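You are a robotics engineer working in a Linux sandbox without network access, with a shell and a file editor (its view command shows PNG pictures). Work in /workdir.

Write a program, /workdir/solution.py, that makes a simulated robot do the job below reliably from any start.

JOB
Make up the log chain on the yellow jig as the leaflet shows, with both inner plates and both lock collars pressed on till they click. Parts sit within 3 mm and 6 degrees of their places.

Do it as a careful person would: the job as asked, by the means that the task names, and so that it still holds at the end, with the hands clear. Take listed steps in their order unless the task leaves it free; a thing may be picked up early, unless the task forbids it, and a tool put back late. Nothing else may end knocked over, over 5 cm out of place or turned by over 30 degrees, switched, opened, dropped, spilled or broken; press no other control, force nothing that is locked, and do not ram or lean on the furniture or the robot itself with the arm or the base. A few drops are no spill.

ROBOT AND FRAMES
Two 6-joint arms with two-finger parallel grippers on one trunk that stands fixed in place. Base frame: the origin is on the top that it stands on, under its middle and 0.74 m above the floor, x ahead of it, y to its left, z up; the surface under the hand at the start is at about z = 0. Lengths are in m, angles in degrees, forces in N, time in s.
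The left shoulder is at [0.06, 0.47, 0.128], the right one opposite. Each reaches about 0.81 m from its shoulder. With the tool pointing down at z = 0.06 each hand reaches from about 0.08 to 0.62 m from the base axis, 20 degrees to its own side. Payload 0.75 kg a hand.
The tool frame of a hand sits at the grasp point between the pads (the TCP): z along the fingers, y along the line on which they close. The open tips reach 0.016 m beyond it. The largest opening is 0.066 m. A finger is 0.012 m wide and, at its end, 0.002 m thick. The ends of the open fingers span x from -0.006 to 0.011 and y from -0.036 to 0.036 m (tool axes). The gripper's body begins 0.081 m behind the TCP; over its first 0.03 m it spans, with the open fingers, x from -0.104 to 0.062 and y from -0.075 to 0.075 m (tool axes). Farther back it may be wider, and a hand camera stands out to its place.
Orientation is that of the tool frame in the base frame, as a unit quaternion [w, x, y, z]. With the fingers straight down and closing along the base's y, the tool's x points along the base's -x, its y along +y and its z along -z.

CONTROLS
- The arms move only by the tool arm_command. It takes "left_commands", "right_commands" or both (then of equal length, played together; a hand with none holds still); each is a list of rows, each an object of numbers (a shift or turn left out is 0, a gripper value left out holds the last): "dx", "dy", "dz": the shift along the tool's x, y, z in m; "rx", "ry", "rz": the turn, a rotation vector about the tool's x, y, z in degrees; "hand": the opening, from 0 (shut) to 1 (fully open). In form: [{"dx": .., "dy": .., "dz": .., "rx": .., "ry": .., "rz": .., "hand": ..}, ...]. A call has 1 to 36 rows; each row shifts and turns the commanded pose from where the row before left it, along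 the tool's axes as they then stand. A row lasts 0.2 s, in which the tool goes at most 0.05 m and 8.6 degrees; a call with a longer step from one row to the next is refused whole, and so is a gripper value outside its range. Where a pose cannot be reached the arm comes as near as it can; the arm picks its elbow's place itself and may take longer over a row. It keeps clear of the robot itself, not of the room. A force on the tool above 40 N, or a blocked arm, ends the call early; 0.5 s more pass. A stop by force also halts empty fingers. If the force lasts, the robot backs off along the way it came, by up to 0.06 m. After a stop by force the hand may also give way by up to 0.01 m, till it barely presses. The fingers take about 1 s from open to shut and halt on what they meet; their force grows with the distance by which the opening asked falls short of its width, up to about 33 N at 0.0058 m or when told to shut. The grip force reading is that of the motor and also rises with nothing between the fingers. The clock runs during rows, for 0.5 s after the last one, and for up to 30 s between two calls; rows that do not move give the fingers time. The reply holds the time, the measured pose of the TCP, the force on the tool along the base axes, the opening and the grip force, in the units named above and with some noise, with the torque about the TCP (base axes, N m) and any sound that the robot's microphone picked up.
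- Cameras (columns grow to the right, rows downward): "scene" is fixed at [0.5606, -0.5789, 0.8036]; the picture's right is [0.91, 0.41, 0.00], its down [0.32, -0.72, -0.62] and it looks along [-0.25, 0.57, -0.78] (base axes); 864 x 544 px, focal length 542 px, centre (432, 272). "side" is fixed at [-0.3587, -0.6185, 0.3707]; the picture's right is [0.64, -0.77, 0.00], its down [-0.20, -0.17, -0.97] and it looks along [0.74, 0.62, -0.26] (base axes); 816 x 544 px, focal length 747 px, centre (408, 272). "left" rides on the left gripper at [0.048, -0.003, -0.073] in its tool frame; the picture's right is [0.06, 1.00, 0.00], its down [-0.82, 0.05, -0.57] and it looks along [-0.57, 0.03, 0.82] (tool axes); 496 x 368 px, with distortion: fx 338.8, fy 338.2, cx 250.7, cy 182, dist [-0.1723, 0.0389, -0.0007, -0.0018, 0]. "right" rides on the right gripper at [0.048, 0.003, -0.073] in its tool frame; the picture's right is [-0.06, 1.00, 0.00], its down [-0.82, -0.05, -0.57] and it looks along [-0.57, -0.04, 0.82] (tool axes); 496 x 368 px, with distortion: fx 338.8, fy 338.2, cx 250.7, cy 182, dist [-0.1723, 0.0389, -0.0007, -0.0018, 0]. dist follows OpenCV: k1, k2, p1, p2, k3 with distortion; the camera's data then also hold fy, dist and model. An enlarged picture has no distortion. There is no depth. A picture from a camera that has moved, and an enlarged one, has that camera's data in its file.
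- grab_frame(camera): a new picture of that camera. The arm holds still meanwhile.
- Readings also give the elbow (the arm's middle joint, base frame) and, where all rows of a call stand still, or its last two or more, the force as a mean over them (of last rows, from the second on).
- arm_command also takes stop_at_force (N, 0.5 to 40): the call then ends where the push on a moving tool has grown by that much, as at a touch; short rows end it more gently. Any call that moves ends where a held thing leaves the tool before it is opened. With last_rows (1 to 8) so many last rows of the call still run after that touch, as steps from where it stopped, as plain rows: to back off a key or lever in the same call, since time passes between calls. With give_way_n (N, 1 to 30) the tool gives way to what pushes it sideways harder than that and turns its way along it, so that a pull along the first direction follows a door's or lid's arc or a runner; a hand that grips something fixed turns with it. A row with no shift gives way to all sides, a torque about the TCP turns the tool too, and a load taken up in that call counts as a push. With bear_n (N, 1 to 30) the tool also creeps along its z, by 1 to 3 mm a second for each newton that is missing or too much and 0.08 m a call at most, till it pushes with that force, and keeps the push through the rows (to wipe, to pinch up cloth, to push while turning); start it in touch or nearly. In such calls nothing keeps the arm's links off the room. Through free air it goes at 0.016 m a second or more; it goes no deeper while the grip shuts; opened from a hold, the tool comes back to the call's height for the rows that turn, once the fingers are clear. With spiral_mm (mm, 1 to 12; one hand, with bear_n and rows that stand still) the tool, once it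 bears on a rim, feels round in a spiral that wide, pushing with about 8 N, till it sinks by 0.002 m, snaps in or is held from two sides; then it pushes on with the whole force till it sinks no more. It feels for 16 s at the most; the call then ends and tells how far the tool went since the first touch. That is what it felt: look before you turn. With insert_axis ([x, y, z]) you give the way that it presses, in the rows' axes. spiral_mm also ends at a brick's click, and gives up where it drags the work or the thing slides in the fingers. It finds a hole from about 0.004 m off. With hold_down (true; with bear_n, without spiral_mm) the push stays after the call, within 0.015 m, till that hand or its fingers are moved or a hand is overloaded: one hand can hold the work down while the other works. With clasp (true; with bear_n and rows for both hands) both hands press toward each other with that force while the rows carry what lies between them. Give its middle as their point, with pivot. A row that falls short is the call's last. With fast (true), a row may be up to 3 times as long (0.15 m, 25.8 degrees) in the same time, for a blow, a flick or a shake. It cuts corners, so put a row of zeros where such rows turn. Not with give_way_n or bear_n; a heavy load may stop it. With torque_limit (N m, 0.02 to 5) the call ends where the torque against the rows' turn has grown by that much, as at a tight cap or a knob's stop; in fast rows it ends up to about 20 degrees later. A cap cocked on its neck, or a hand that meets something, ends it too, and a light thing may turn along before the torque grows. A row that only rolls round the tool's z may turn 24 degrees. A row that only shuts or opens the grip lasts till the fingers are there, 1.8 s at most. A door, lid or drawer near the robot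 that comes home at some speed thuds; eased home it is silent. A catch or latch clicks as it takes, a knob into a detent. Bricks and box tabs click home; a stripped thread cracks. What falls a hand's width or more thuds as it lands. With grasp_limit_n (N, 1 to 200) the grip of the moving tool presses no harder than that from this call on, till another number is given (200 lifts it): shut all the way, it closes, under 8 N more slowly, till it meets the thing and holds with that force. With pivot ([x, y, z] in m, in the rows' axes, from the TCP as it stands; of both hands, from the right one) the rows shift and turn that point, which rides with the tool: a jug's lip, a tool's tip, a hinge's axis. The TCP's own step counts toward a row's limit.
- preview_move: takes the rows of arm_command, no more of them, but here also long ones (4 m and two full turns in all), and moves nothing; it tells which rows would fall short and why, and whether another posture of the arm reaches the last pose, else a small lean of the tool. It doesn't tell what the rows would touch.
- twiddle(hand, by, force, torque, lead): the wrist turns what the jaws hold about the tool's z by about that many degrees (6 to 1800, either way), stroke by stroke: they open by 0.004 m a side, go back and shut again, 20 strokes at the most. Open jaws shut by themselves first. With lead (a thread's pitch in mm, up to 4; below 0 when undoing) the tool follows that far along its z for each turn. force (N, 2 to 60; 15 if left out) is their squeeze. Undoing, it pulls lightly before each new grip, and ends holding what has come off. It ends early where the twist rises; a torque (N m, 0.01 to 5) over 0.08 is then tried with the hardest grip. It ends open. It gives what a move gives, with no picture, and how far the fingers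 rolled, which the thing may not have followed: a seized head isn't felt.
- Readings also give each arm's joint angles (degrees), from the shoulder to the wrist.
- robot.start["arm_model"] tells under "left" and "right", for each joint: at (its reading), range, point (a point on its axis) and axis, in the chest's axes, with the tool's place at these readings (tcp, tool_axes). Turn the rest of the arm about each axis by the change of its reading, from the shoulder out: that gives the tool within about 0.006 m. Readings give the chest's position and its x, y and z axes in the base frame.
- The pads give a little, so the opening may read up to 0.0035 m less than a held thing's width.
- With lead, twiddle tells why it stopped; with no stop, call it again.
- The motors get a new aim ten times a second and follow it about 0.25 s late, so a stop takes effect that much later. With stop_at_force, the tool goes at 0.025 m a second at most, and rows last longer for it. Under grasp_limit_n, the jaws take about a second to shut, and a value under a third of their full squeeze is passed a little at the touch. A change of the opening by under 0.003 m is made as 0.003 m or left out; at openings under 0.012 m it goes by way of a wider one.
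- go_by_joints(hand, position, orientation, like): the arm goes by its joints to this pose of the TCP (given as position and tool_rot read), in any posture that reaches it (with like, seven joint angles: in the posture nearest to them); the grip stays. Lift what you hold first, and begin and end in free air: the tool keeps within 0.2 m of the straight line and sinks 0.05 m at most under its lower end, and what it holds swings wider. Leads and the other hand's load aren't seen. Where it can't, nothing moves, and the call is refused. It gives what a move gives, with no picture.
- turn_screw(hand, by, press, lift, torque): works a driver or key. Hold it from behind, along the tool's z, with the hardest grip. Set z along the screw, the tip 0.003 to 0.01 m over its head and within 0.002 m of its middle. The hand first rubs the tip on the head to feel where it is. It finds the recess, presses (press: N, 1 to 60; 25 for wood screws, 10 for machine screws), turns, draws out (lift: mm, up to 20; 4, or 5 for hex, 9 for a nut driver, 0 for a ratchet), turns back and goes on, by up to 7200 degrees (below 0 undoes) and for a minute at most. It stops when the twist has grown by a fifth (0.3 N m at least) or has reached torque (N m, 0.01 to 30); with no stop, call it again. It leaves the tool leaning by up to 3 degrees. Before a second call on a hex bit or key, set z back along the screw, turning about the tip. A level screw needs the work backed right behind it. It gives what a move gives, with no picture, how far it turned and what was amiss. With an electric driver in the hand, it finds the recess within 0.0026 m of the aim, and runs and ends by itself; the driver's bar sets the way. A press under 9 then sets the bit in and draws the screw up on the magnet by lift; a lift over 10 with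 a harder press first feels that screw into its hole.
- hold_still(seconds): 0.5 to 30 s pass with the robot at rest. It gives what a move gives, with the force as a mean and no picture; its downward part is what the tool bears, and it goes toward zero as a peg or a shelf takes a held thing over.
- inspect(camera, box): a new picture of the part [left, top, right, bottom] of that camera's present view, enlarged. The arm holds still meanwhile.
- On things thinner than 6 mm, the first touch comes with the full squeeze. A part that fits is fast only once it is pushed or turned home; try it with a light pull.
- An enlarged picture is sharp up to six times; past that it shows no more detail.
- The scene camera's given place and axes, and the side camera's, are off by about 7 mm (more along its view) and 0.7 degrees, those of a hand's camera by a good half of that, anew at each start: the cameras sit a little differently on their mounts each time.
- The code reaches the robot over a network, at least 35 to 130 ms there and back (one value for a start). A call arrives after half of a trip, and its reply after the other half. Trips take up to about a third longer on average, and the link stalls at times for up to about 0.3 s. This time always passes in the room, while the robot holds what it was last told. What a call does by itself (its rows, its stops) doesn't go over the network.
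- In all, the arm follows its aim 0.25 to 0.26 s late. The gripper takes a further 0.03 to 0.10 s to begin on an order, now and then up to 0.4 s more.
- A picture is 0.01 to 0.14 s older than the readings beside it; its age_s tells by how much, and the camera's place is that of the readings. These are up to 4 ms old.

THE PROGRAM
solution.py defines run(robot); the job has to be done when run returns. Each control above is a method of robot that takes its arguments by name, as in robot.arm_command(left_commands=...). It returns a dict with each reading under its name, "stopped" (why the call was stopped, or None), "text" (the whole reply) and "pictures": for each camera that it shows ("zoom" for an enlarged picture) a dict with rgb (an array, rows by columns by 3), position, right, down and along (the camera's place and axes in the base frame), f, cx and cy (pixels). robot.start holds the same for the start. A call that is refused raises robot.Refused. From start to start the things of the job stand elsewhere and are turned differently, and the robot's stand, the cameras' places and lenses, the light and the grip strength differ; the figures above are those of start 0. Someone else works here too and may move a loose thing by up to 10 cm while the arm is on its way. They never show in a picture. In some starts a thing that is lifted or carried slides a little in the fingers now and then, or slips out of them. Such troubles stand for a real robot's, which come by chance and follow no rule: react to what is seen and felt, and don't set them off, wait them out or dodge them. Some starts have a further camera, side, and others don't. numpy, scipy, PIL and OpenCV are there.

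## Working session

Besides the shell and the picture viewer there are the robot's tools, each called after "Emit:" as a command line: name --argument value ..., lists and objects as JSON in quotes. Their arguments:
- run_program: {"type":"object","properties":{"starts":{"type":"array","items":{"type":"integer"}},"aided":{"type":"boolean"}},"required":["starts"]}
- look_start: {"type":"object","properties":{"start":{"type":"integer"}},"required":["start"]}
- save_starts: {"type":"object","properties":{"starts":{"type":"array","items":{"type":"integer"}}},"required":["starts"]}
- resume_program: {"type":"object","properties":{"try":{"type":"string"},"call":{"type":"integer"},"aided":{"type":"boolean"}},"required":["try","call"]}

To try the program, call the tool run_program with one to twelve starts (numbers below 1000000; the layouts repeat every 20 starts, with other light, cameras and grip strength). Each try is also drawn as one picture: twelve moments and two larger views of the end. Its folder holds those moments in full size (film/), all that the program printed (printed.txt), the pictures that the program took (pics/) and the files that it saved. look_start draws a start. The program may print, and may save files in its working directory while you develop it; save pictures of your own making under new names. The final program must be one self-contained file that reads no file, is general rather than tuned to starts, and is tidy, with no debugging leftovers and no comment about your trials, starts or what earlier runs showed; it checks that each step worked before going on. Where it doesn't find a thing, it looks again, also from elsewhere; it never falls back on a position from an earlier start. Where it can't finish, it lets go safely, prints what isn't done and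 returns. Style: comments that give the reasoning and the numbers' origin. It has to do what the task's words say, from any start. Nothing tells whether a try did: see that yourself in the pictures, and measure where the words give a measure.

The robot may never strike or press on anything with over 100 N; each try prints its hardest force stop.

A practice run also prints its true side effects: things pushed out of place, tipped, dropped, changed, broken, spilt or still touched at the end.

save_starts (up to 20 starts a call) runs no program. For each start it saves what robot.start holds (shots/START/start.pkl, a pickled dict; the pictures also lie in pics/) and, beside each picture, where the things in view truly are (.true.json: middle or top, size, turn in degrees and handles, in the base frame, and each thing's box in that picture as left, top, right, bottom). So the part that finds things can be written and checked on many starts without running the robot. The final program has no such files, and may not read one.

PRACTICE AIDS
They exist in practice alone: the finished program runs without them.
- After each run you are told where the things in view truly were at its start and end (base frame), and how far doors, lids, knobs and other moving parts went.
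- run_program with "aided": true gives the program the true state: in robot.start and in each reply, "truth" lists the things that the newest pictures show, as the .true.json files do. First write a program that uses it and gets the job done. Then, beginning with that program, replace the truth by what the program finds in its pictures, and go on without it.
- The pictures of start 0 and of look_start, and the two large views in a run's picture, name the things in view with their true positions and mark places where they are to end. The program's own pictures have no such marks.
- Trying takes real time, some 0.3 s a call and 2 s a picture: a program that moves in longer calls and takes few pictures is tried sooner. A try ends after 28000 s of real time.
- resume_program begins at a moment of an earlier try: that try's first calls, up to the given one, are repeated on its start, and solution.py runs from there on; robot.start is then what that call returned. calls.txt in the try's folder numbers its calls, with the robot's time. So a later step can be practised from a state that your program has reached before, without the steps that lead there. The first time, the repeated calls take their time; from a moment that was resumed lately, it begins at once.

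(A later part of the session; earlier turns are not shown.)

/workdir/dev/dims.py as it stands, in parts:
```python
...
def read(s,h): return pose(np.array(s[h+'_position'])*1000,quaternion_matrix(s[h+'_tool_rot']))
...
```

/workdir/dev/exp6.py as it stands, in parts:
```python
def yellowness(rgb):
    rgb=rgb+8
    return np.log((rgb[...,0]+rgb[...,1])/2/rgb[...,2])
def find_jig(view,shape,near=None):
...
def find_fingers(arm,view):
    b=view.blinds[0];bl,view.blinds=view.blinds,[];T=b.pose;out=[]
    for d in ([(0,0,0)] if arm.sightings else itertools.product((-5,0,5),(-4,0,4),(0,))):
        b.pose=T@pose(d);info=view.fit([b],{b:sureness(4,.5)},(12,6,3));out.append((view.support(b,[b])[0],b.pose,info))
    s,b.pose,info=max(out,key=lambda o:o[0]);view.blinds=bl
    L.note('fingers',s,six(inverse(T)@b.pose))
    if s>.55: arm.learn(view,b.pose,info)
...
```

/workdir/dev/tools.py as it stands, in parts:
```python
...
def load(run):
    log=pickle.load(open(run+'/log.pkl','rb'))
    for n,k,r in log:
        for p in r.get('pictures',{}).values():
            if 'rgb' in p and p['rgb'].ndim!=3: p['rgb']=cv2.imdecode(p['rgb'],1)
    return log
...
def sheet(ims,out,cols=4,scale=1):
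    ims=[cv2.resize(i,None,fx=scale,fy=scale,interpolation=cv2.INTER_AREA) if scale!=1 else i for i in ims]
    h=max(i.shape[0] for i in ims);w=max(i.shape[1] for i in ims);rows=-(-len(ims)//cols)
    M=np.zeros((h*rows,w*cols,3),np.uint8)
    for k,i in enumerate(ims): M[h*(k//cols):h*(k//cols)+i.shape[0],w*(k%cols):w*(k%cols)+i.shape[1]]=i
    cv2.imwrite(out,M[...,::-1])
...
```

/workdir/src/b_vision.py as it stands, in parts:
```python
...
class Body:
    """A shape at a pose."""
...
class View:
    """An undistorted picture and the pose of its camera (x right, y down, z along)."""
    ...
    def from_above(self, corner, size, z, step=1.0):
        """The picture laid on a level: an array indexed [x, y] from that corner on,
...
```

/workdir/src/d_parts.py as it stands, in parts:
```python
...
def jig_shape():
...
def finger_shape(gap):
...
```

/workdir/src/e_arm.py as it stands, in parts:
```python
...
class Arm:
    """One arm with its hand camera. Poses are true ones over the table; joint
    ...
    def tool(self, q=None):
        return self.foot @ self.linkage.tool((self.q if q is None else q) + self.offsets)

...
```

```bash
cd /workdir && cat src/c_kin.py src/d_parts.py src/e_arm.py
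```

```text
class Linkage:
    """One arm as its motors read it: waist, shoulder, elbow, forearm roll,
    wrist pitch and wrist roll, the last three meeting in one point."""

    MOVING = [0, 1, 3, 4, 5, 6]          # the robot lists a seventh, fixed joint
    AXES = np.array([Z, Y, Y, Z, Y, Z])

    def __init__(self, start, side):
        model = start["arm_model"][side]
        chest = pose(np.array(start["chest position"]) * 1000,
                     nearest_rotation(np.array(start["chest axes"]).T))
        points = carry(chest, np.array(model["point"])[self.MOVING] * 1000)
        axes = np.array(model["axis"])[self.MOVING] @ chest[:3, :3].T
        at = np.array(model["at"])[self.MOVING] * DEG
        tool = chest @ pose(np.array(model["tcp"]) * 1000,
                            nearest_rotation(np.array(model["tool_axes"]).T))
        self.shoulder, elbow, wrist = points[1], points[2], points[4]
        upper, fore = elbow - self.shoulder, wrist - elbow
        self.lengths = np.linalg.norm([upper, fore, tool[:3, 3] - wrist], axis=1)
        # Own angles: the heading of the arm's plane, then turns about the axes
        # above, all zero with the arm stretched straight up.
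        across = np.cross(Z, unit((wrist - self.shoulder) * [1, 1, 0]))
        own = np.array([Z, across, across, unit(fore), axes[4] * np.sign(axes[4] @ across), tool[:3, 2]])
        self.signs = np.sign(np.sum(own * axes, axis=1))
        self.zeros = np.zeros(6)
        self.zeros = self.solve(tool, near=np.zeros(6)) - self.signs * at
        ends = self.zeros[:, None] + self.signs[:, None] * np.array(model["range"])[self.MOVING] * DEG
        self.low, self.high = ends.min(axis=1), ends.max(axis=1)

    def angles(self, readings):
        return self.zeros + self.signs * np.array(readings)[self.MOVING] * DEG

    def chain(self, q):
        """The tool's pose, and a point on and the direction of each joint's axis."""
        rotation, point = np.eye(3), self.shoulder
        points, axes = np.empty((6, 3)), np.empty((6, 3))
        for i, length in enumerate((0, self.lengths[0], self.lengths[1], 0, 0, self.lengths[2])):
            points[i], axes[i] = point, rotation @ self.AXES[i]
            rotation = rotation @ turn(self.AXES[i] * q[i])
            point = point + rotation[:, 2] * length
        return pose(point, rotation), points, axes

    def tool(self, q):
        return self.chain(q)[0]

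    def jacobian(self, q):
        tool, points, axes = self.chain(q)
        return np.vstack([np.cross(axes, tool[:3, 3] - points).T, axes.T])

    def solve(self, tool, near=None):
        """Joint angles (elbow up, wrist bent down) for a pose; None beyond reach."""
        a, b, c = self.lengths
        w = tool[:3, 3] - c * tool[:3, 2] - self.shoulder
        cosine = (w @ w - a * a - b * b) / (2 * a * b)
        if abs(cosine) > 1:
            return None
        elbow = math.acos(cosine)
        shoulder = math.atan2(math.hypot(w[0], w[1]), w[2]) - math.atan2(b * math.sin(elbow), a + b * cosine)
        r = (turn(Z * heading(w)) @ turn(Y * (shoulder + elbow))).T @ tool[:3, :3]
        q = np.array([heading(w), shoulder, elbow, math.atan2(r[1, 2], r[0, 2]),
                      math.acos(np.clip(r[2, 2], -1, 1)), math.atan2(r[2, 1], -r[2, 0])])
        centre = self.zeros if near is None else near
        q[[0, 5]] = centre[[0, 5]] + wrapped(q[[0, 5]] - centre[[0, 5]])
        return q


# Sizes of the kit, measured in enlarged pictures. Each part's frame has its
# origin in the middle of its underside, x along its length and z up.
HALF_PITCH, PLATE_RADIUS, PLATE = 33.0, 16.0, 4.0
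ENDS = (-HALF_PITCH, HALF_PITCH)
OUTLINE = stadium(HALF_PITCH, PLATE_RADIUS)
SPUR = np.array([[18, 16], [4, 40], [-4, 40], [-18, 16]], float)
JIG_TOP, PAD_TOP, PEG_TOP, RAIL_TOP = 12.0, 16.3, 42.6, 12.0
PIN_RADIUS, PIN_TOP, BUSH_RADIUS, BUSH_TOP = 5.35, 57.0, 8.0, 35.0


def jig_shape():
    jig = Shape().slab(rectangle(-134.4, 134.4, -35.5, 35.5), 0, JIG_TOP)
    for side in (-1, 1):
        jig.slab(rectangle(side * 50.4, side * 119.5, -18.5, 18.5), JIG_TOP, PAD_TOP)
        jig.slab(rectangle(-41.5, 41.5, side * 17.3, side * 21.5), JIG_TOP, JIG_TOP + 3.7)
        jig.turned(side * 3 * HALF_PITCH, PIN_RADIUS, PAD_TOP, PEG_TOP, 2)
        for y in (-27, 27):
            jig.loop(circle(side * 125, y, 3.5), JIG_TOP + 1)
    return jig


def finger_corners(gap, back):
    """The corners of both fingers' cross-sections so far behind their tips (tool frame)."""
    share = np.reshape(back, (-1, 1, 1)) / 35
    tip = np.array([[9.1, 0, 16], [-1, 0, 16], [-1, 1.6, 16], [9.1, 1.6, 16]])
    rear = np.array([[15.7, 3.8, -19], [-13.8, 3.5, -19], [-14.3, 17, -19], [16, 17.3, -19]])
    corners = tip + share * (rear - tip) + Y * gap / 2
    return corners, corners * (1, -1, 1)


def finger_shape(gap):
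    fingers = Shape()
    for tip, middle, rear in finger_corners(gap, [0, 35, 70]):
        fingers.solid(np.vstack([tip, rear])).edge(np.vstack([tip, tip[:1]]))
        for line in zip(tip, middle):
            fingers.edge(line)
    return fingers


def hand_points(gap):
    """Points over the fingers, the gripper's body and the camera (tool frame)."""
    rings = np.concatenate(finger_corners(gap, [0, 4, 8, 13, 19, 26, 34, 44, 56, 70, 85]))
    between = (rings + np.roll(rings, 1, axis=1)) / 2
    body = itertools.product(np.linspace(-104, 62, 7), np.linspace(-75, 75, 6), (-81, -130))
    camera = itertools.product((35, 85), (-25, 25), (-60, -110))
    return np.vstack([rings.reshape(-1, 3), between.reshape(-1, 3), list(body), list(camera)])


PINCH = np.array([4.0, 0, 16])           # midway between the fingertips, in the tool frame
OPENING = 66.0
class Setback(Exception):
    """A step didn't go as it should; the caller looks again and retries."""


def camera_pose(picture):
    axes = np.column_stack([picture["right"], picture["down"], picture["along"]])
    return pose(np.array(picture["position"]) * 1000, nearest_rotation(axes))


def cautious(information, shift, degrees):
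    """A fit's information, allowing for errors that the fit cannot know of."""
    return np.linalg.inv(4 * np.linalg.inv(information + sureness(100, 30)) + np.linalg.inv(sureness(shift, degrees)))


class Arm:
    """One arm with its hand camera. Poses are true ones over the table; joint
    angles are those that the motors read."""

    # What the readings leave out: where the arm's foot stands, an offset in each
    # joint (the waist's is part of the foot's) and how the camera sits on the hand.
    DOUBT = np.r_[40, 40, 8, np.array([0.7, 0.7, 5, 0.01, 1.2, 1.2, 4, 3, 2]) * DEG, [4] * 3, [0.4 * DEG] * 3]
    # The controller keeps the waist from turning over 76.5 degrees towards the trunk.
    INWARD = 74 * DEG

    def __init__(self, robot, side):
        self.robot, self.side = robot, side
        self.outward = 1 if side == "left" else -1
        self.linkage = Linkage(robot.start, side)
        self.take(robot.start)
        self.given_mount = inverse(self.linkage.tool(self.q)) @ camera_pose(robot.start["pictures"][side])
        self.sightings = []
        self.adopt(np.zeros(18))
        self.aim, self.aim_known = self.q.copy(), False
        self.lag = np.zeros(6)
        # Room for the lag before each joint's end. The shoulder leans back no farther
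        # than over its own foot (a wall may be near), and the elbow is never straight.
        self.low, self.high = self.linkage.low + 4 * DEG, self.linkage.high - 3 * DEG
        self.low[1:5] = np.array([-14, 22, -75, 25]) * DEG
        self.high[3] = 75 * DEG
        self.low[0], self.high[0] = sorted((-self.outward * self.INWARD, self.outward * 45 * DEG))

    # ---- readings and calibration

    def take(self, reply):
        """Joint angles from all readings: the tool's place is finer than the angles' 0.1 degrees."""
        def reading(name):
            return np.array(reply[f"{self.side}_{name}"])

        q = self.linkage.angles(reading("joint angles"))
        tool = self.linkage.tool(q)
        misses = np.r_[reading("position") * 1000 - tool[:3, 3],
                       turn_of(quaternion_matrix(reading("tool_rot")) @ tool[:3, :3].T), np.zeros(6)]
        noise = np.r_[[0.1] * 3, [0.08 * DEG] * 3, [0.05 * DEG] * 6]
        slopes = np.vstack([self.linkage.jacobian(q), np.eye(6)])
        self.q = q + np.linalg.lstsq(slopes / noise[:, None], misses / noise, rcond=None)[0]
        self.gap, self.squeeze = reading("gripper_width") * 1000, reading("grasp_force")
        self.force = reading("force")
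        self.reply = reply

    def adopt(self, errors):
        self.errors = errors
        shoulder = pose(self.linkage.shoulder)
        self.foot = shoulder @ pose(errors[:3], errors[3:6]) @ inverse(shoulder)
        self.offsets = errors[6:12]
        self.mount = self.given_mount @ pose(errors[12:15], errors[15:])

    def tool(self, q=None):
        return self.foot @ self.linkage.tool((self.q if q is None else q) + self.offsets)

    def joints(self, tool):
        """The joint angles for a pose of the tool, or None if it can't be had."""
        q = self.linkage.solve(inverse(self.foot) @ tool, near=np.zeros(6))
        if q is None:
            return None
        q = q - self.offsets
        return q if np.all(q > self.low) and np.all(q < self.high) else None

    def misses(self, errors):
        """How far from their known poses the things were seen, in standard deviations."""
        self.adopt(errors)
        return np.array([root @ six((inverse(jig.pose) @ self.tool(q) if jig else np.eye(4)) @ self.mount @ seen)
                         for q, jig, seen, root in self.sightings])

    def learn(self, view, seen_at, information, jig=None):
        """Refit the errors with one more sighting: of the jig or, without one, of
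        the fingers, whose frame is the tool's."""
        trust = cautious(information, 0.5, 0.12) if jig else cautious(information, 0.1, 0.3)
        self.sightings.append((view.q, jig, inverse(view.pose) @ seen_at, np.linalg.cholesky(trust).T))
        self.calibrate()

    def calibrate(self):
        errors = self.errors
        for _ in range(4):
            now = self.misses(errors)
            slopes = np.stack([self.misses(errors + step) - now
                               for step in np.diag(self.DOUBT) * 1e-3], axis=-1) * 1e3
            weight = 1 / np.sqrt(1 + np.sum(now ** 2, axis=1) / 30)
            slopes = np.vstack([(slopes * weight[:, None, None]).reshape(-1, 18), np.eye(18)])
            misses = np.r_[(now * weight[:, None]).ravel(), errors / self.DOUBT]
            errors = errors - np.linalg.lstsq(slopes, misses, rcond=None)[0] * self.DOUBT
        self.adopt(errors)

    # ---- pictures

    def look(self, points=None):
        """A picture, enlarged to take in the given points."""
        box = np.array([[0, 0], [496, 368]])
        if points is not None:
            local = carry(inverse(self.tool() @ self.mount), points)
            flat = local[:, :2] / np.maximum(local[:, 2:], 1)
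            # The lens draws a point at radius r in by about 1 / (1 + 0.17 r^2).
            pixels = flat / (1 + 0.17 * np.minimum(np.sum(flat ** 2, axis=1, keepdims=True), 1.5)) * 338 + (250, 183)
            box = np.array([np.clip(pixels.min(axis=0) - 10, 0, box[1] - 90), np.clip(pixels.max(axis=0) + 10, 90, box[1])])
        picture = self.robot.inspect(camera=self.side, box=box.astype(int).ravel().tolist())["pictures"]["zoom"]
        q = self.linkage.solve(camera_pose(picture) @ inverse(self.given_mount), near=self.q)
        self.q = self.q if q is None else q
        view = View(picture, self.tool() @ self.mount)
        view.q, view.blinds = self.q, [Body(finger_shape(self.gap), self.tool())]
        return view

    # ---- motion

    def sag(self, q):
        """The aim that makes up for the arm's weight: about 1.25 degrees in the
        shoulder at half a metre's reach, and 0.6 in the elbow under a level forearm."""
        fore = math.sin(q[1] + q[2])
        return np.array([0, -0.75 * (math.sin(q[1]) + fore), -0.6 * fore, 0, 0, 0]) * DEG

    def send(self, aims, gap=None):
        """One row for each aim, or more where a row would be too long."""
        rows, last = [], self.aim
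        for aim in aims:
            step = six(inverse(self.linkage.tool(last)) @ self.linkage.tool(aim))
            count = 1 + int(max(np.linalg.norm(step[:3]) / 46, np.linalg.norm(step[3:]) / (8.2 * DEG)))
            tools = [self.linkage.tool(q) for q in np.linspace(last, aim, count + 1)]
            for before, after in zip(tools, tools[1:]):
                step = six(inverse(before) @ after)
                rows.append(dict(zip(("dx", "dy", "dz", "rx", "ry", "rz"), np.r_[step[:3] / 1000, step[3:] / DEG].tolist())))
            last = aim
        if gap is not None:
            rows[0]["hand"] = float(np.clip(gap / OPENING, 0, 1))
        for i in range(0, len(rows), 36):
            self.take(self.robot.arm_command(**{self.side + "_commands": rows[i:i + 36]}))
            if self.reply["stopped"] or "out of reach" in self.reply["text"]:
                self.aim, self.aim_known = self.q.copy(), False
                raise Setback(self.reply["stopped"] or "a pose was out of reach")
        self.aim = last

    def regain_aim(self):
        """Rows are steps from the commanded pose, which is unknown at first and
        after a stop; a move by joints to where the tool is sets it anew."""
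        aim = self.q + self.sag(self.q)
        tool = self.linkage.tool(aim)
        vector = turn_of(tool)
        angle = np.linalg.norm(vector)
        try:
            self.take(self.robot.go_by_joints(
                hand=self.side, position=(tool[:3, 3] / 1000).tolist(), like=list(self.reply[self.side + "_joint angles"]),
                orientation=[math.cos(angle / 2), *(unit(vector) * math.sin(angle / 2)).tolist()]))
        except self.robot.Refused:
            return
        self.aim, self.aim_known = aim, True

    def run_through(self, tools, gap=None, lag=None):
        """Lead the tool through these poses, a row each."""
        joints = [self.linkage.solve(inverse(self.foot) @ tool, near=self.q) for tool in tools]
        if any(q is None for q in joints):
            raise Setback("a pose was out of reach")
        self.send([q - self.offsets + (self.lag if lag is None else lag) for q in joints], gap)

    def raised(self, q, height, load):
        """Joint angles that put the lowest point of hand and load so high, as
        nearly straight above where q has them as the arm can."""
        tool = self.tool(q)
        rise = height - carry(tool, load)[:, 2].min()
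        outward = unit((tool[:3, 3] - self.linkage.shoulder) * (1, 1, 0))
        for shift in sorted(range(-120, 130, 8), key=abs) if rise > 0 else ():
            above = self.joints(pose(Z * rise + outward * shift) @ tool)
            if above is not None:
                return above
        return q

    def travel(self, goal, room, load, gap=None):
        """Go to these joint angles by the lowest arch that clears everything.
        room(points) tells how far points are from the nearest obstacle."""
        lowest = [carry(self.tool(q), load)[:, 2].min() for q in (self.q, goal)]
        for height in range(int(min(lowest)), 330, 12):
            corners = [self.q, self.raised(self.q, height, load), self.raised(goal, height, load), goal]
            level = np.linspace(corners[1], corners[2], 2 + int(np.abs(corners[1] - corners[2]).max() / (3 * DEG)))
            # Under way the tool may be a centimetre and a half off its path.
            if room(np.vstack([carry(self.tool(q), load) for q in level])) > min(18, *[room(carry(self.tool(q), load)) - 1 for q in (self.q, goal)][:2]) \
                    and (height > max(lowest) or room(np.vstack([carry(self.tool(q), load) for q in level])) > 18):
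                break
        else:
            raise Setback("there is no free way")
        self.glide(corners, gap)

    def glide(self, corners, gap=None):
        """Run along a polyline of joint angles, easing in and out and slowing at its corners."""
        aims = []
        for start, end in zip(corners, corners[1:]):
            step = six(inverse(self.linkage.tool(start)) @ self.linkage.tool(end))
            rows = max(np.linalg.norm(step[:3]) / 42, np.linalg.norm(step[3:]) / (7.6 * DEG), abs(end[5] - start[5]) / (9 * DEG))
            if rows > 0.05:
                speeds = np.r_[0.4, np.ones(math.ceil(rows - 0.5)), 0.4]
                aims += [q + self.sag(q) for q in start + np.outer(np.cumsum(speeds) / speeds.sum(), end - start)]
        self.lag = self.sag(corners[-1])
        self.send(aims + [corners[-1] + self.lag], gap)

    def stations(self, point, distance, leans=((0, 0),)):
        """Joint angles from which the camera sees a point so far away, just
        clear of the fingertips: 19 degrees from the tool's axis."""
        sight = turn(-Y * 19 * DEG) @ Z
        for (pitch, roll), yaw in itertools.product(leans, range(0, 360, 15)):
            rotation = turn(Z * yaw * DEG) @ DOWN @ turn(np.array([roll, pitch, 0]) * DEG)
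            q = self.joints(pose(point - rotation @ (self.mount[:3, 3] + sight * distance), rotation))
            if q is not None:
                yield q, math.hypot(pitch, roll)
```

```bash
cd /workdir && cat dev/harness.py dev/exp6.py dev/tools.py dev/dims.py
```

```text
import pickle,time,traceback
np.set_printoptions(precision=2,suppress=True,linewidth=200)
class Log:
    def __init__(s,robot):
        s.r=robot; s.log=[]; s.start=robot.start; s.last=robot.start; s.add('start',{},robot.start); s.Refused=robot.Refused; s.notes=[]; s.truth=robot.start.get('truth')
    def add(s,name,k,r):
        q=dict(r); q['pictures']={c:dict(p,rgb=cv2.imencode('.png',p['rgb'])[1]) for c,p in r.get('pictures',{}).items()}
        s.log.append((name,k,q))
        if r.get('truth'): s.truth=r['truth']
    def note(s,*a): s.notes.append((len(s.log)-1,)+a)
    def __getattr__(s,name):
        def f(**k):
            r=getattr(s.r,name)(**k)
            s.add(name,k,r)
            if 'left_position' in r: s.last=r
            return r
        return f
    def save(s): pickle.dump(s.log,open('log.pkl','wb'));pickle.dump(s.notes,open('notes.pkl','wb'))
def run(robot):
    global L
    L=Log(robot);t=time.time();c=time.process_time()
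    try: main(L)
    finally: L.save();print('real %.0f cpu %.0f'%(time.time()-t,time.process_time()-c))
def yellowness(rgb):
    rgb=rgb+8
    return np.log((rgb[...,0]+rgb[...,1])/2/rgb[...,2])
def find_jig(view,shape,near=None):
    corner=np.array([0,-350.]);step=3;best=(0,None)
    im,seen=view.from_above(corner,(200,250),JIG_TOP,step)
    y=yellowness(im);score=(np.clip((y-np.median(y[seen])-.4)/.15,-1,1)*seen).astype(np.float32)
    yaws=np.arange(-180,0,3)*DEG if near is None else heading(near[:3,0])+np.arange(-9,10,3)*DEG
    for yaw in yaws:
        k=np.zeros((101,101),np.float32);cv2.fillConvexPoly(k,((carry(pose(rotation=Z*yaw),shape.corners[:4])[:,1::-1]/step+50)*16).astype(np.int32),1,8,4)
        acc=cv2.filter2D(score,-1,k,borderType=cv2.BORDER_CONSTANT)/k.sum();at=np.unravel_index(acc.argmax(),acc.shape)
        if acc[at]>best[0]: best=(acc[at],pose([*(corner+step*np.array(at)),0],Z*yaw))
    if best[0]<.25: return None
    out=[];eye=view.pose[:3,3]
    for sc in (0,.05,-.05):
        b=Body(shape,pose((best[1][:3,3]-eye)*sc)@best[1]);info=view.fit([b],{b:sureness(20,5)},(20,12,6,3));su=view.support(b,[b]);out.append((su[0],su[1],b.pose,info))
        if su[0]>.72: break
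    return max(out,key=lambda o:o[0])
def find_fingers(arm,view):
    b=view.blinds[0];bl,view.blinds=view.blinds,[];T=b.pose;out=[]
    for d in ([(0,0,0)] if arm.sightings else itertools.product((-5,0,5),(-4,0,4),(0,))):
        b.pose=T@pose(d);info=view.fit([b],{b:sureness(4,.5)},(12,6,3));out.append((view.support(b,[b])[0],b.pose,info))
    s,b.pose,info=max(out,key=lambda o:o[0]);view.blinds=bl
    L.note('fingers',s,six(inverse(T)@b.pose))
    if s>.55: arm.learn(view,b.pose,info)
def main(L):
    arms=[Arm(L,s) for s in ('left','right')]
    pole=Body(Shape().solid(np.vstack([raised(circle(0,0,55,8),z) for z in (0,600)])),np.eye(4))
    far=Body(Shape().solid(np.vstack([raised(rectangle(430,900,-600,600),0),raised(rectangle(620,900,-600,600),270)])),np.eye(4))
    kit=Body(Shape().solid(np.vstack([raised(rectangle(100,500,-700,-300),z) for z in (0,120)])),np.eye(4))
    def room(p): return min(pole.distance(p),far.distance(p),kit.distance(p),p[:,2].min()-60)
    load=hand_points(66)
    def park(a): a.travel(a.joints(pose([300,a.outward*440,200],DOWN)),room,load)
    for a in arms: a.regain_aim();park(a)
    jig=None;JS=jig_shape();seen={}
    def visit(a,point,dist,leans,cost):
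        c=[(cost(q,l),q) for q,l in a.stations(np.array(point,float),dist,leans) if room(carry(a.tool(q),load))>20]
        if not c: print('no station',a.side,point);return False
        q=min(c,key=lambda c:c[0])[1]
        try: a.travel(q,room,load)
        except Setback as e: print('setback',e,point);a.regain_aim();return False
        L.note('lag',a.side,q,a.aim-a.q);return True
    LE=[(0,0),(15,0),(-15,0),(30,0),(-30,0),(0,15),(0,-15)]
    for a in arms:
        views=[]
        for x,y in ((150,320),(320,320),(480,320),(480,70),(310,70),(140,70)):
            if visit(a,(x,y*a.outward,0),300,LE,lambda q,l:np.abs(q-a.q).max()/DEG+abs(q[5]-q[0])/DEG*.5+l*2):
                v=a.look();views.append(v);L.note('survey',a.side,v.q)
                find_fingers(a,v)
                for t in L.truth: seen[t['name'],round(t['centre'][0]*50),round(t['centre'][1]*50)]=t
        def sight(v):
            nonlocal jig
            v.pose=a.tool(v.q)@a.mount;v.blinds[0].pose=a.tool(v.q)
            r=find_jig(v,JS,jig and jig.pose)
            if r and r[0]>.6 and r[1]>200:
                if jig is None: jig=Body(JS,pose(r[2][:3,3]*[1,1,0],Z*heading(r[2][:3,0])))
                L.note('jig',a.side,v.q,inverse(v.pose)@r[2],r[3],r[:2]);a.learn(v,r[2],r[3],jig)
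            return r and (round(r[0],2),r[1])
        print([sight(v) for v in views[3:][::-1]])
        for k,(roll,lean) in enumerate(((-60,(20,0)),(-140,(0,15)),(-100,(-20,0)),(-20,(0,-15)),(40,(-15,0)),(90,(20,0)),(140,(0,-15)),(120,(0,15)))):
            if visit(a,jig.pose[:3,3]+[0,a.outward*20,12],260,[lean,(lean[0]/2,lean[1]/2),(0,0)],lambda q,l:abs(q[5]/DEG-roll*a.outward)-l*2):
                v=a.look(carry(jig.pose,JS.corners[:8]*[1.1,1.5,1]));print(sight(v),end=' ')
        if a is arms[0]:
            f=inverse(a.foot)@jig.pose;jig.pose=pose(f[:3,3]*[1,1,0],Z*heading(f[:3,0]));a.calibrate()
        print('\n',a.side,a.errors[:3],a.errors[3:12]/DEG,a.errors[12:15],a.errors[15:]/DEG,np.linalg.norm(a.misses(a.errors),axis=1))
        L.note('errors',a.side,a.errors,jig.pose,a.given_mount)
        for t in L.start['truth']: seen[t['name'],round(t['centre'][0]*50),round(t['centre'][1]*50)]=t
        todo=[t for t in seen.values() if t['name'] in('pin link','bush link','chain roller','inner plate','brass shim','spur plate','lock collar') and t['centre'][1]*a.outward>0]
        rng=np.random.default_rng(0)
        while todo:
            todo.sort(key=lambda t:-np.linalg.norm(np.array(t['centre'])*1000-a.tool()[:3,3]));t=todo.pop();c=np.array(t['centre'])*1000
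            if visit(a,c,190,LE,lambda q,l:np.abs(q-a.q).max()/DEG+l*2+rng.uniform(0,60)):
                r=max(t['size'][:2])*500+18
                v=a.look(c+np.array(list(itertools.product((-r,r),(-r,r),(0,)))));L.note('close',a.side,v.q,t,L.truth)
        park(a)
import pickle,glob,os,sys
np.set_printoptions(precision=2,suppress=True,linewidth=200)
def load(run):
    log=pickle.load(open(run+'/log.pkl','rb'))
    for n,k,r in log:
        for p in r.get('pictures',{}).values():
            if 'rgb' in p and p['rgb'].ndim!=3: p['rgb']=cv2.imdecode(p['rgb'],1)
    return log
def given(p): return pose(np.array(p['position'])*1000,nearest_rotation(np.c_[p['right'],p['down'],p['along']]))
def overlay(v,scene,s=1,spacing=4,text=''):
    im=cv2.resize(v.rgb,None,fx=s,fy=s,interpolation=cv2.INTER_CUBIC).copy()
    for b in list(scene):
        _,px,nn=v.visible_edges(b,scene,spacing)
        if not len(px): continue
        wh,w=v.edge_candidates(px,nn,3); g=np.max(w*np.exp(-.5*(wh/.9)**2),axis=1)
        for p,x in zip((px+.5)*s-.5,g): cv2.circle(im,(int(p[0]*16),int(p[1]*16)),int(10+3*s),(0,255,0) if x>.4 else (255,0,0),-1,16,4)
    cv2.putText(im,text,(3,14),0,.45,(255,255,0),1,16)
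    return im
def sheet(ims,out,cols=4,scale=1):
    ims=[cv2.resize(i,None,fx=scale,fy=scale,interpolation=cv2.INTER_AREA) if scale!=1 else i for i in ims]
    h=max(i.shape[0] for i in ims);w=max(i.shape[1] for i in ims);rows=-(-len(ims)//cols)
    M=np.zeros((h*rows,w*cols,3),np.uint8)
    for k,i in enumerate(ims): M[h*(k//cols):h*(k//cols)+i.shape[0],w*(k%cols):w*(k%cols)+i.shape[1]]=i
    cv2.imwrite(out,M[...,::-1])
def rectify(v,z,x0,x1,y0,y1,res):
    xs=np.arange(x1,x0,-res);ys=np.arange(y1,y0,-res)
    P=np.stack(np.broadcast_arrays(xs[:,None],ys[None],z),-1)
    return cv2.remap(v.rgb,v.project(P).astype(np.float32),None,cv2.INTER_CUBIC)
# joint fit of dimensions and poses
class Stable(Shape):
    counts=None; pos=0
    def edge(self,line):
        line=np.asarray(line,float);steps=np.diff(line,axis=0);L=np.linalg.norm(steps,axis=1);run=np.r_[0,np.cumsum(L)]
        if Stable.pos>=len(Stable.counts):
            count=max(round(run[-1]),min(48,round(3*run[-1])));at=(np.arange(count)+.5)/count*run[-1];i=np.searchsorted(run,at)-1
            Stable.counts.append((i,(at-run[i])/L[i]))
        i,fr=Stable.counts[Stable.pos];Stable.pos+=1
        self.points=np.vstack([self.points,line[i]+steps[i]*fr[:,None]]);self.tangents=np.vstack([self.tangents,unit(steps[i])]);return self
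def build(make,D,cache,*a):
    Stable.counts=cache;Stable.pos=0;return make(D,*a)
def fit_dims(make,D,items,fixed=(),iters=4,reach=4,sd=1.0,prior=None,width=1.0):
    """items: list of (view, body, others, args). body pose is free; returns D"""
    keys=[k for k in D if k not in fixed];D0=dict(D)
    for it in range(iters):
        H=np.eye(len(keys))/sd**2;g=np.array([(D0[k]-D[k])/sd**2 for k in keys]);shp={}
        for v,b,others,args in items:
            if args not in shp:
                c=[];shp[args]=[build(make,D,c,*args)]+[build(make,{**D,k:D[k]+.01},c,*args) for k in keys]
            S=shp[args];b.shape=S[0]
            pr=sureness(5,3) if prior is None else prior
            v.fit([b]+others,{b:pr},(reach,3),used=[b])
            eye=carry(inverse(b.pose),v.pose[:3,3]);allp=[s.edges_from(eye)[0] for s in S]
            pts,px,nn=v.visible_edges(b,[b]+others,3)
            if len(pts)<20: continue
            idx=np.argmin(((pts[:,None]-allp[0][None])**2).sum(2),1)
            Jd=np.stack([np.sum((v.project(carry(b.pose,a[idx]))-px)*nn,1)/.01 for a in allp[1:]],1)
            Jp=np.stack([np.sum((v.project(carry(b.pose@pose(e[:3],e[3:]),pts))-px)*nn,1)/e.sum() for e in np.diag([.01]*3+[1e-4]*3)],1)
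            wh,w=v.edge_candidates(px,nn,reach);sh=w*np.exp(-.5*(wh/width)**2);sh/=sh.sum(1,keepdims=True)+.25
            W=sh.sum(1);r=(sh*wh).sum(1)
            A=Jp.T@(Jp*W[:,None])+pr;B=Jp.T@(Jd*W[:,None]);Ai=np.linalg.inv(A)
            H+=Jd.T@(Jd*W[:,None])-B.T@Ai@B;g+=Jd.T@r-B.T@Ai@(Jp.T@r)
        st=np.linalg.solve(H,g)*1.3
        for k,s in zip(keys,st): D[k]+=s
    sdv=np.sqrt(np.diag(np.linalg.inv(H)))
    print(' '.join(f'{k}={D[k]:.2f}({s:.2f})' for k,s in zip(keys,sdv)),'last step',np.abs(st).max().round(3))
    return D
def fingers_d(D,gap):
    s=Stable();H=35
    for sg in (1,-1):
        y=(gap if gap else D['g0'])/2+D['c']
        tip=np.array([[D['b'],y,16],[D['a'],y,16],[D['a'],y+D['t'],16],[D['b'],y+D['t'],16]])*[1,sg,1]
        back=np.array([[D['xb'],y+D['yi'],16-H],[D['xa'],y+D['yi2'],16-H],[D['xa2'],y+D['yo2'],16-H],[D['xb2'],y+D['yo'],16-H]])*[1,sg,1]
        s.solid(np.vstack([tip,tip+(back-tip)*2]))
        s.edge(np.vstack([tip,tip[:1]]))
        for a,b in zip(tip,back): s.edge([a,b])
    return s
def jig_d(D):
    s=Stable();h=D['h']
    s.slab(rectangle(-D['L'],D['L'],-D['W'],D['W']),0,h)
    for sg in (1,-1):
        s.slab(rectangle(sg*D['p0'],sg*D['p1'],-D['pw'],D['pw']),h,h+D['ph'])
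        s.slab(rectangle(-D['rl'],D['rl'],sg*D['r0'],sg*D['r1']),h,h+D['rh'])
        s.turned(sg*D['px'],D['pr'],h+D['ph'],h+D['pt'],D['pb']);s.loop(circle(sg*D['px'],0,D['pr']-D['pb']),h+D['pt'])
        for sy in (1,-1): s.loop(circle(sg*D['sx'],sy*D['sy'],D['sr']),h+D['sh'])
    return s
def seek(v,b,scene,R,scales=(1,),rolls=(0,)):
    """coarse image-shift search by oriented edges; moves the body"""
    k=2 if R>30 else 1
    maps=[]
    for a in np.arange(8)*np.pi/8:
        ac=np.linalg.norm(v.gx*np.cos(a)+v.gy*np.sin(a),axis=2)/v.grain;le=np.linalg.norm(-v.gx*np.sin(a)+v.gy*np.cos(a),axis=2)/v.grain
        s=np.maximum(ac-le,0);m=(s**2/(s**2+16)).astype(np.float32)
        m=cv2.GaussianBlur(cv2.dilate(m,np.ones((3,3))),(0,0),1.5*k);maps.append(np.pad(m,R+2,constant_values=.1))
    maps=np.array(maps);best=(-1,None);T0=b.pose.copy();C=v.pose
    for sc in scales:
      for ro in rolls:
        loc=inverse(C)@T0;loc[:3,3]*=sc;loc[:3,:3]=turn(unit(loc[:3,3])*ro)@loc[:3,:3];b.pose=C@loc
        _,px,nn=v.visible_edges(b,scene,6)
        if len(px)<10: continue
        o=np.round(np.arctan2(nn[:,1],nn[:,0])/(np.pi/8)).astype(int)%8;P=np.round(px).astype(int)+2
        acc=sum(maps[i,y:y+2*R+1:k,x:x+2*R+1:k] for i,(x,y) in zip(o,P))/len(P)
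        y,x=np.unravel_index(acc.argmax(),acc.shape)
        if acc.max()>best[0]:
            c=v.project(b.pose[:3,3]);r0=unit(v.rays(c));r1=unit(v.rays(c+[x*k-R,y*k-R]))
            Q=turn(np.cross(r0,r1));e=C[:3,3];best=(acc.max(),pose(e-Q@e,Q)@b.pose)
    b.pose=T0 if best[1] is None else best[1]
    return best[0]
def read(s,h): return pose(np.array(s[h+'_position'])*1000,quaternion_matrix(s[h+'_tool_rot']))
FD=dict(g0=-2,a=-1.0,b=9.1,c=0,t=1.57,xb=15.7,xb2=16,xa=-13.8,xa2=-14.3,yi=3.8,yi2=3.5,yo=17.3,yo2=17)
def undist(p):
    p=dict(p);K=np.array([[p['f'],0,p['cx']-.5],[0,p['fy'],p['cy']-.5],[0,0,1]]);K2=K.copy();K2[1,1]=p['f']
    p['rgb']=cv2.undistort(p['rgb'],K,p['dist'],None,K2);return p
def mount(st,h):
    p=undist(st['pictures'][h]);M=inverse(read(st,h))@given(p);v=View(p,M);b=Body(build(fingers_d,FD,[],66),np.eye(4))
    seek(v,b,[b],40,(.9,.93,.96,.98,1,1.02,1.04,1.07,1.1));b.pose[:3,:3]=np.eye(3);seek(v,b,[b],20);v.fit([b],{b:sureness(4,1)},(8,4,3))
    return M,inverse(b.pose)@M
JD=dict(h=12,L=135,W=36,p0=50.5,p1=121,pw=19,ph=4,rl=42,r0=17,r1=22,rh=3,px=99,pr=5.5,pt=28,pb=2,sx=126,sy=27,sr=3.8,sh=.5)
def yellow(rgb):
    f=cv2.GaussianBlur(rgb,(0,0),1.5).astype(np.float32)+8
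    return np.clip(((f[...,0]+f[...,1])/2/f[...,2]-1.6)/.35,-1,1)
def seek_yellow(v,b,R=160):
    Ym=yellow(v.rgb);yy,xx=np.mgrid[0:v.size[1]:4,0:v.size[0]:4];px=np.c_[xx.ravel(),yy.ravel()]
    hid=v.blinds[0].hides(v.pose[:3,3]+v.rays(px)*300,v.pose[:3,3],margin=1).reshape(xx.shape)
    Y4=Ym[::4,::4]*~hid;Y4[v.rgb[::4,::4].max(2)<70]=0;r=R//4;Y4=np.pad(Y4,r*2).astype(np.float32);best=(-1e9,);C=v.pose.copy()
    for sc in (.92,.96,1,1.04,1.08):
      for ro in np.arange(-8,9,2)*DEG:
        c=b.pose[:3,3];d=c-C[:3,3];Q=turn(unit(d)*ro);v.pose=pose(c-d*sc,Q@C[:3,:3])
        poly=cv2.convexHull((v.project(carry(b.pose,b.shape.corners[:8]))/4+r).astype(np.float32))
        Tm=np.zeros((Y4.shape[0]-2*r,Y4.shape[1]-2*r),np.float32);cv2.fillConvexPoly(Tm,(poly*16).astype(np.int32),1,8,4)
        acc=cv2.matchTemplate(Y4,Tm,cv2.TM_CCORR);y,x=np.unravel_index(acc.argmax(),acc.shape)
        if acc.max()>best[0]:
            c2=v.project(c);r0=unit(v.rays(c2));r1=unit(v.rays(c2+[(x-r)*4,(y-r)*4]));P=v.pose.copy();P[:3,:3]=turn(np.cross(r1,r0))@P[:3,:3];best=(acc.max(),P)
    v.pose=best[1]
```

Emit:
run_program --starts '[8]' --aided true

```text
start 8: the program crashed; ended at 20 s after 16 calls; force stops 0; side effects: none; picture: runs/011_start8/film.png
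truly, at the start (base frame, m): pin link middle [0.24, 0.134, 0.029], turned -87.0 degrees; bush link middle [0.18, 0.239, 0.017], turned -1.0 degrees; chain roller middle [0.174, 0.314, 0.013], turned 74.0 degrees; chain roller middle [0.178, 0.011, 0.013], turned -85.0 degrees; brass shim middle [0.4, 0.204, 0.001], turned -30.0 degrees; bush link middle [0.466, 0.311, 0.017], turned 122.0 degrees; chain roller middle [0.434, -0.024, 0.013], turned -76.0 degrees; chain roller middle [0.286, 0.002, 0.013], turned -91.0 degrees; brass shim middle [0.372, 0.279, 0.001], turned 115.0 degrees; spur plate middle [0.447, -0.215, 0.014], turned -93.0 degrees; inner plate middle [0.232, -0.134, 0.002], turned -114.0 degrees; lock collar middle [0.485, -0.062, 0.006], turned -10.0 degrees; inner plate middle [0.355, -0.21, 0.014], turned -90.0 degrees; lock collar middle [0.373, -0.124, 0.006], turned 175.0 degrees; sanding arbor middle [0.305, -0.38, 0.061], turned -90.0 degrees; leaflet middle [0.643, -0.009, 0.133], turned -90.0 degrees
truly, at the end (base frame, m): pin link middle [0.24, 0.134, 0.029], turned -87.0 degrees; bush link middle [0.18, 0.239, 0.017], turned -1.0 degrees; chain roller middle [0.174, 0.314, 0.013], turned 74.0 degrees; chain roller middle [0.178, 0.011, 0.013], turned -85.0 degrees; brass shim middle [0.4, 0.204, 0.001], turned -30.0 degrees; bush link middle [0.466, 0.311, 0.017], turned 122.0 degrees; chain roller middle [0.434, -0.024, 0.013], turned -76.0 degrees; chain roller middle [0.286, 0.002, 0.013], turned -91.0 degrees; brass shim middle [0.372, 0.279, 0.001], turned 115.0 degrees; spur plate middle [0.447, -0.215, 0.014], turned -93.0 degrees; inner plate middle [0.232, -0.134, 0.002], turned -114.0 degrees; lock collar middle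 [0.485, -0.062, 0.006], turned -10.0 degrees; inner plate middle [0.355, -0.21, 0.014], turned -90.0 degrees; lock collar middle [0.373, -0.124, 0.006], turned 175.0 degrees; pilot drill middle [0.305, -0.44, 0.059], turned 90.0 degrees; sanding arbor middle [0.305, -0.38, 0.061], turned -90.0 degrees
[None, None, None]
real 28 cpu 1
Traceback (most recent call last):
  File "solution.py", line 708, in run
    try: main(L)
         ~~~~^^^
  File "solution.py", line 770, in main
    if visit(a,jig.pose[:3,3]+[0,a.outward*20,12],260,[lean,(lean[0]/2,lean[1]/2),(0,0)],lambda q,l:abs(q[5]/DEG-roll*a.outward)-l*2):
               ^^^^^^^^
AttributeError: 'NoneType' object has no attribute 'pose'
```

```bash
cd /workdir && cat > dev/boot.py <<'E'
import glob as _g
for _f in sorted(_g.glob('/workdir/src/*.py')): exec(open(_f).read())
exec(open('/workdir/dev/tools.py').read())
E
cat > tmp/t1.py <<'E'
exec(open('/workdir/dev/boot.py').read())
log=load('runs/011_start8');notes=pickle.load(open('runs/011_start8/notes.pkl','rb'))
for n in notes: print(n)
ims=[r['pictures']['zoom']['rgb'] for n,k,r in log if n=='inspect']
sheet(ims,'tmp/o.png',3,.8)
for n,k,r in log: print(n,r.get('clock'),len(k.get('left_commands',[])),r.get('left_position'),r.get('stopped'))
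E
python3 tmp/t1.py
```

```text
(5, 'lag', 'left', array([-0.53, -0.01,  1.76, -0.26,  1.85, -0.54]), array([-0.  , -0.  , -0.02, -0.01,  0.  , -0.  ]))
(6, 'survey', 'left', array([-0.52, -0.02,  1.77, -0.26,  1.84, -0.54]))
(6, 'fingers', 0.8681584209813484, array([-5.37, -2.72,  3.61, -0.  ,  0.  ,  0.  ]))
(7, 'lag', 'left', array([-0.61, -0.12,  1.77,  0.  ,  1.49, -0.61]), array([-0.  , -0.02, -0.  ,  0.  , -0.01, -0.  ]))
(8, 'survey', 'left', array([-0.6 , -0.11,  1.76, -0.  ,  1.49, -0.61]))
(8, 'fingers', 0.8459257541756351, array([-0.  , -0.01, -0.02, -0.  ,  0.  ,  0.  ]))
(9, 'lag', 'left', array([-0.38,  0.35,  1.25,  0.  ,  1.54, -0.38]), array([ 0.  , -0.  , -0.02, -0.  ,  0.  ,  0.  ]))
(10, 'survey', 'left', array([-0.38,  0.34,  1.26, -0.  ,  1.54, -0.38]))
(10, 'fingers', 0.8091401682904464, array([-0.  ,  0.04,  0.06,  0.  ,  0.  ,  0.  ]))
(11, 'lag', 'left', array([-0.66,  0.62,  0.9 , -0.21,  1.46, -0.66]), array([ 0.  , -0.01, -0.02, -0.  ,  0.  , -0.  ]))
(12, 'survey', 'left', array([-0.67,  0.61,  0.91, -0.2 ,  1.46, -0.66]))
(12, 'fingers', 0.8079998689234441, array([ 0.02,  0.  , -0.05,  0.  ,  0.  ,  0.  ]))
(13, 'lag', 'left', array([-1.1 ,  0.51,  1.02,  0.  ,  1.61, -1.1 ]), array([-0.  , -0.03, -0.  ,  0.  ,  0.  , -0.  ]))
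(14, 'survey', 'left', array([-1.1 ,  0.52,  1.01, -0.  ,  1.61, -1.1 ]))
(14, 'fingers', 0.8166674458618948, array([ 0.01,  0.02, -0.03,  0.  ,  0.  ,  0.  ]))
(15, 'lag', 'left', array([-1.23,  0.42,  1.16, -0.25,  1.65, -1.24]), array([-0.  , -0.03, -0.01, -0.01,  0.  , -0.  ]))
(16, 'survey', 'left', array([-1.23,  0.43,  1.16, -0.24,  1.65, -1.23]))
(16, 'fingers', 0.871040201177509, array([ 0.01, -0.01, -0.03, -0.  ,  0.  ,  0.  ]))
start 0.0 0 [0.3458, 0.0649, 0.2218] None
go_by_joints 0.8 0 [0.3451, 0.0652, 0.2235] None
arm_command 3.9 12 [0.302, 0.4384, 0.201] None
go_by_joints 4.7 0 [0.302, 0.4384, 0.2009] None
arm_command 7.3 0 [0.3018, 0.4385, 0.2008] None
arm_command 9.3 7 [0.2122, 0.3257, 0.208] None
inspect None 0 None None
arm_command 11.6 7 [0.2771, 0.3197, 0.2086] None
inspect None 0 None None
arm_command 13.7 7 [0.433, 0.3203, 0.2093] None
inspect None 0 None None
arm_command 16.1 8 [0.4339, 0.1258, 0.2037] None
inspect None 0 None None
arm_command 18.3 7 [0.2672, 0.0678, 0.2047] None
inspect None 0 None None
arm_command 20.2 6 [0.1538, 0.0696, 0.209] None
inspect None 0 None None
```

View /workdir/tmp/o.png

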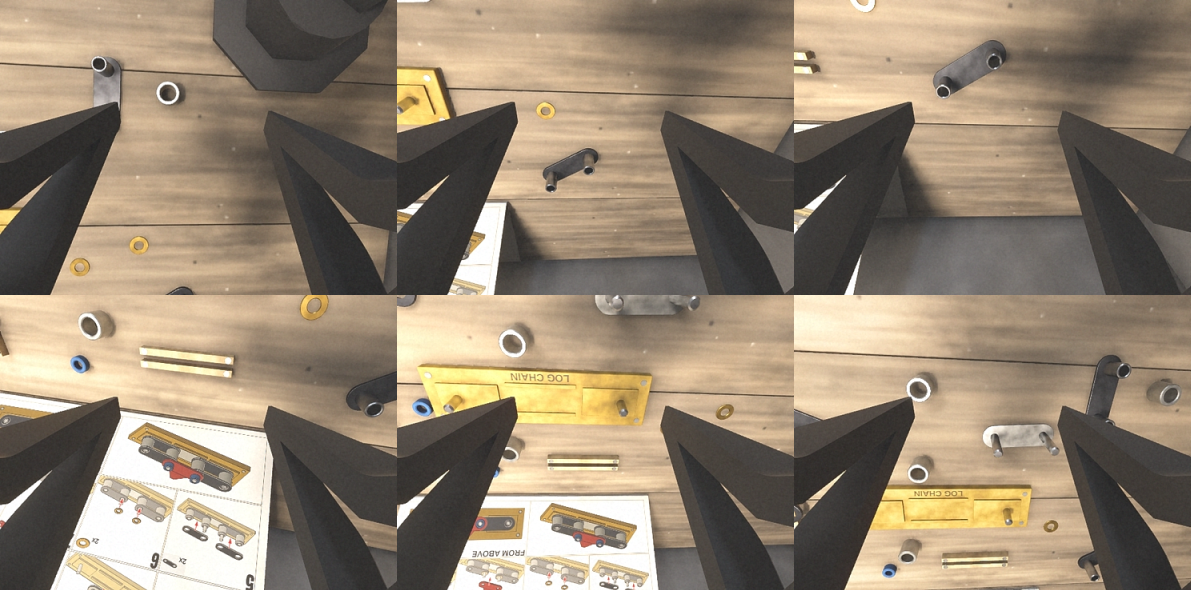

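```bash
cd /workdir && cat > tmp/t1.py <<'E'
exec(open('/workdir/dev/boot.py').read())
exec(open('dev/exp6.py').read())
log=load('runs/011_start8');notes=pickle.load(open('runs/011_start8/notes.pkl','rb'))
class R: start=log[0][2]
class L:
    note=staticmethod(lambda *a:None)
a=Arm(R,'left');JS=jig_shape();ims=[]
for n in notes:
    if n[1]!='survey':continue
    a.q=n[3];v=View(log[n[0]][2]['pictures']['zoom'],a.tool()@a.mount);v.q=a.q;v.blinds=[Body(finger_shape(66),a.tool())]
    find_fingers(a,v);v.pose=a.tool()@a.mount;v.blinds[0].pose=a.tool()
    im,seen=v.from_above(np.array([0,-350.]),(200,250),12,3)
    y=yellowness(im);print(np.median(y[seen]),np.percentile(y[seen],[1,10,90,95,99]))
    ims.append(np.hstack([im*seen[...,None],np.clip((y-np.median(y[seen]))*255,0,255)[...,None]*np.ones(3)]).astype(np.uint8))
    print(find_jig(v,JS))
sheet(ims,'tmp/o.png',2,1)
E
python3 tmp/t1.py
```

```text
0.24565783 [0.03 0.21 0.26 0.27 0.41]
None
0.25283533 [0.01 0.21 0.27 0.53 0.7 ]
None
0.24811645 [0.03 0.21 0.26 0.27 0.27]
None
0.24512248 [-0.    0.04  0.27  0.35  0.64]
None
0.2564991 [0.   0.05 0.58 0.66 0.76]
None
0.25085515 [0.02 0.19 0.51 0.67 0.76]
None
```

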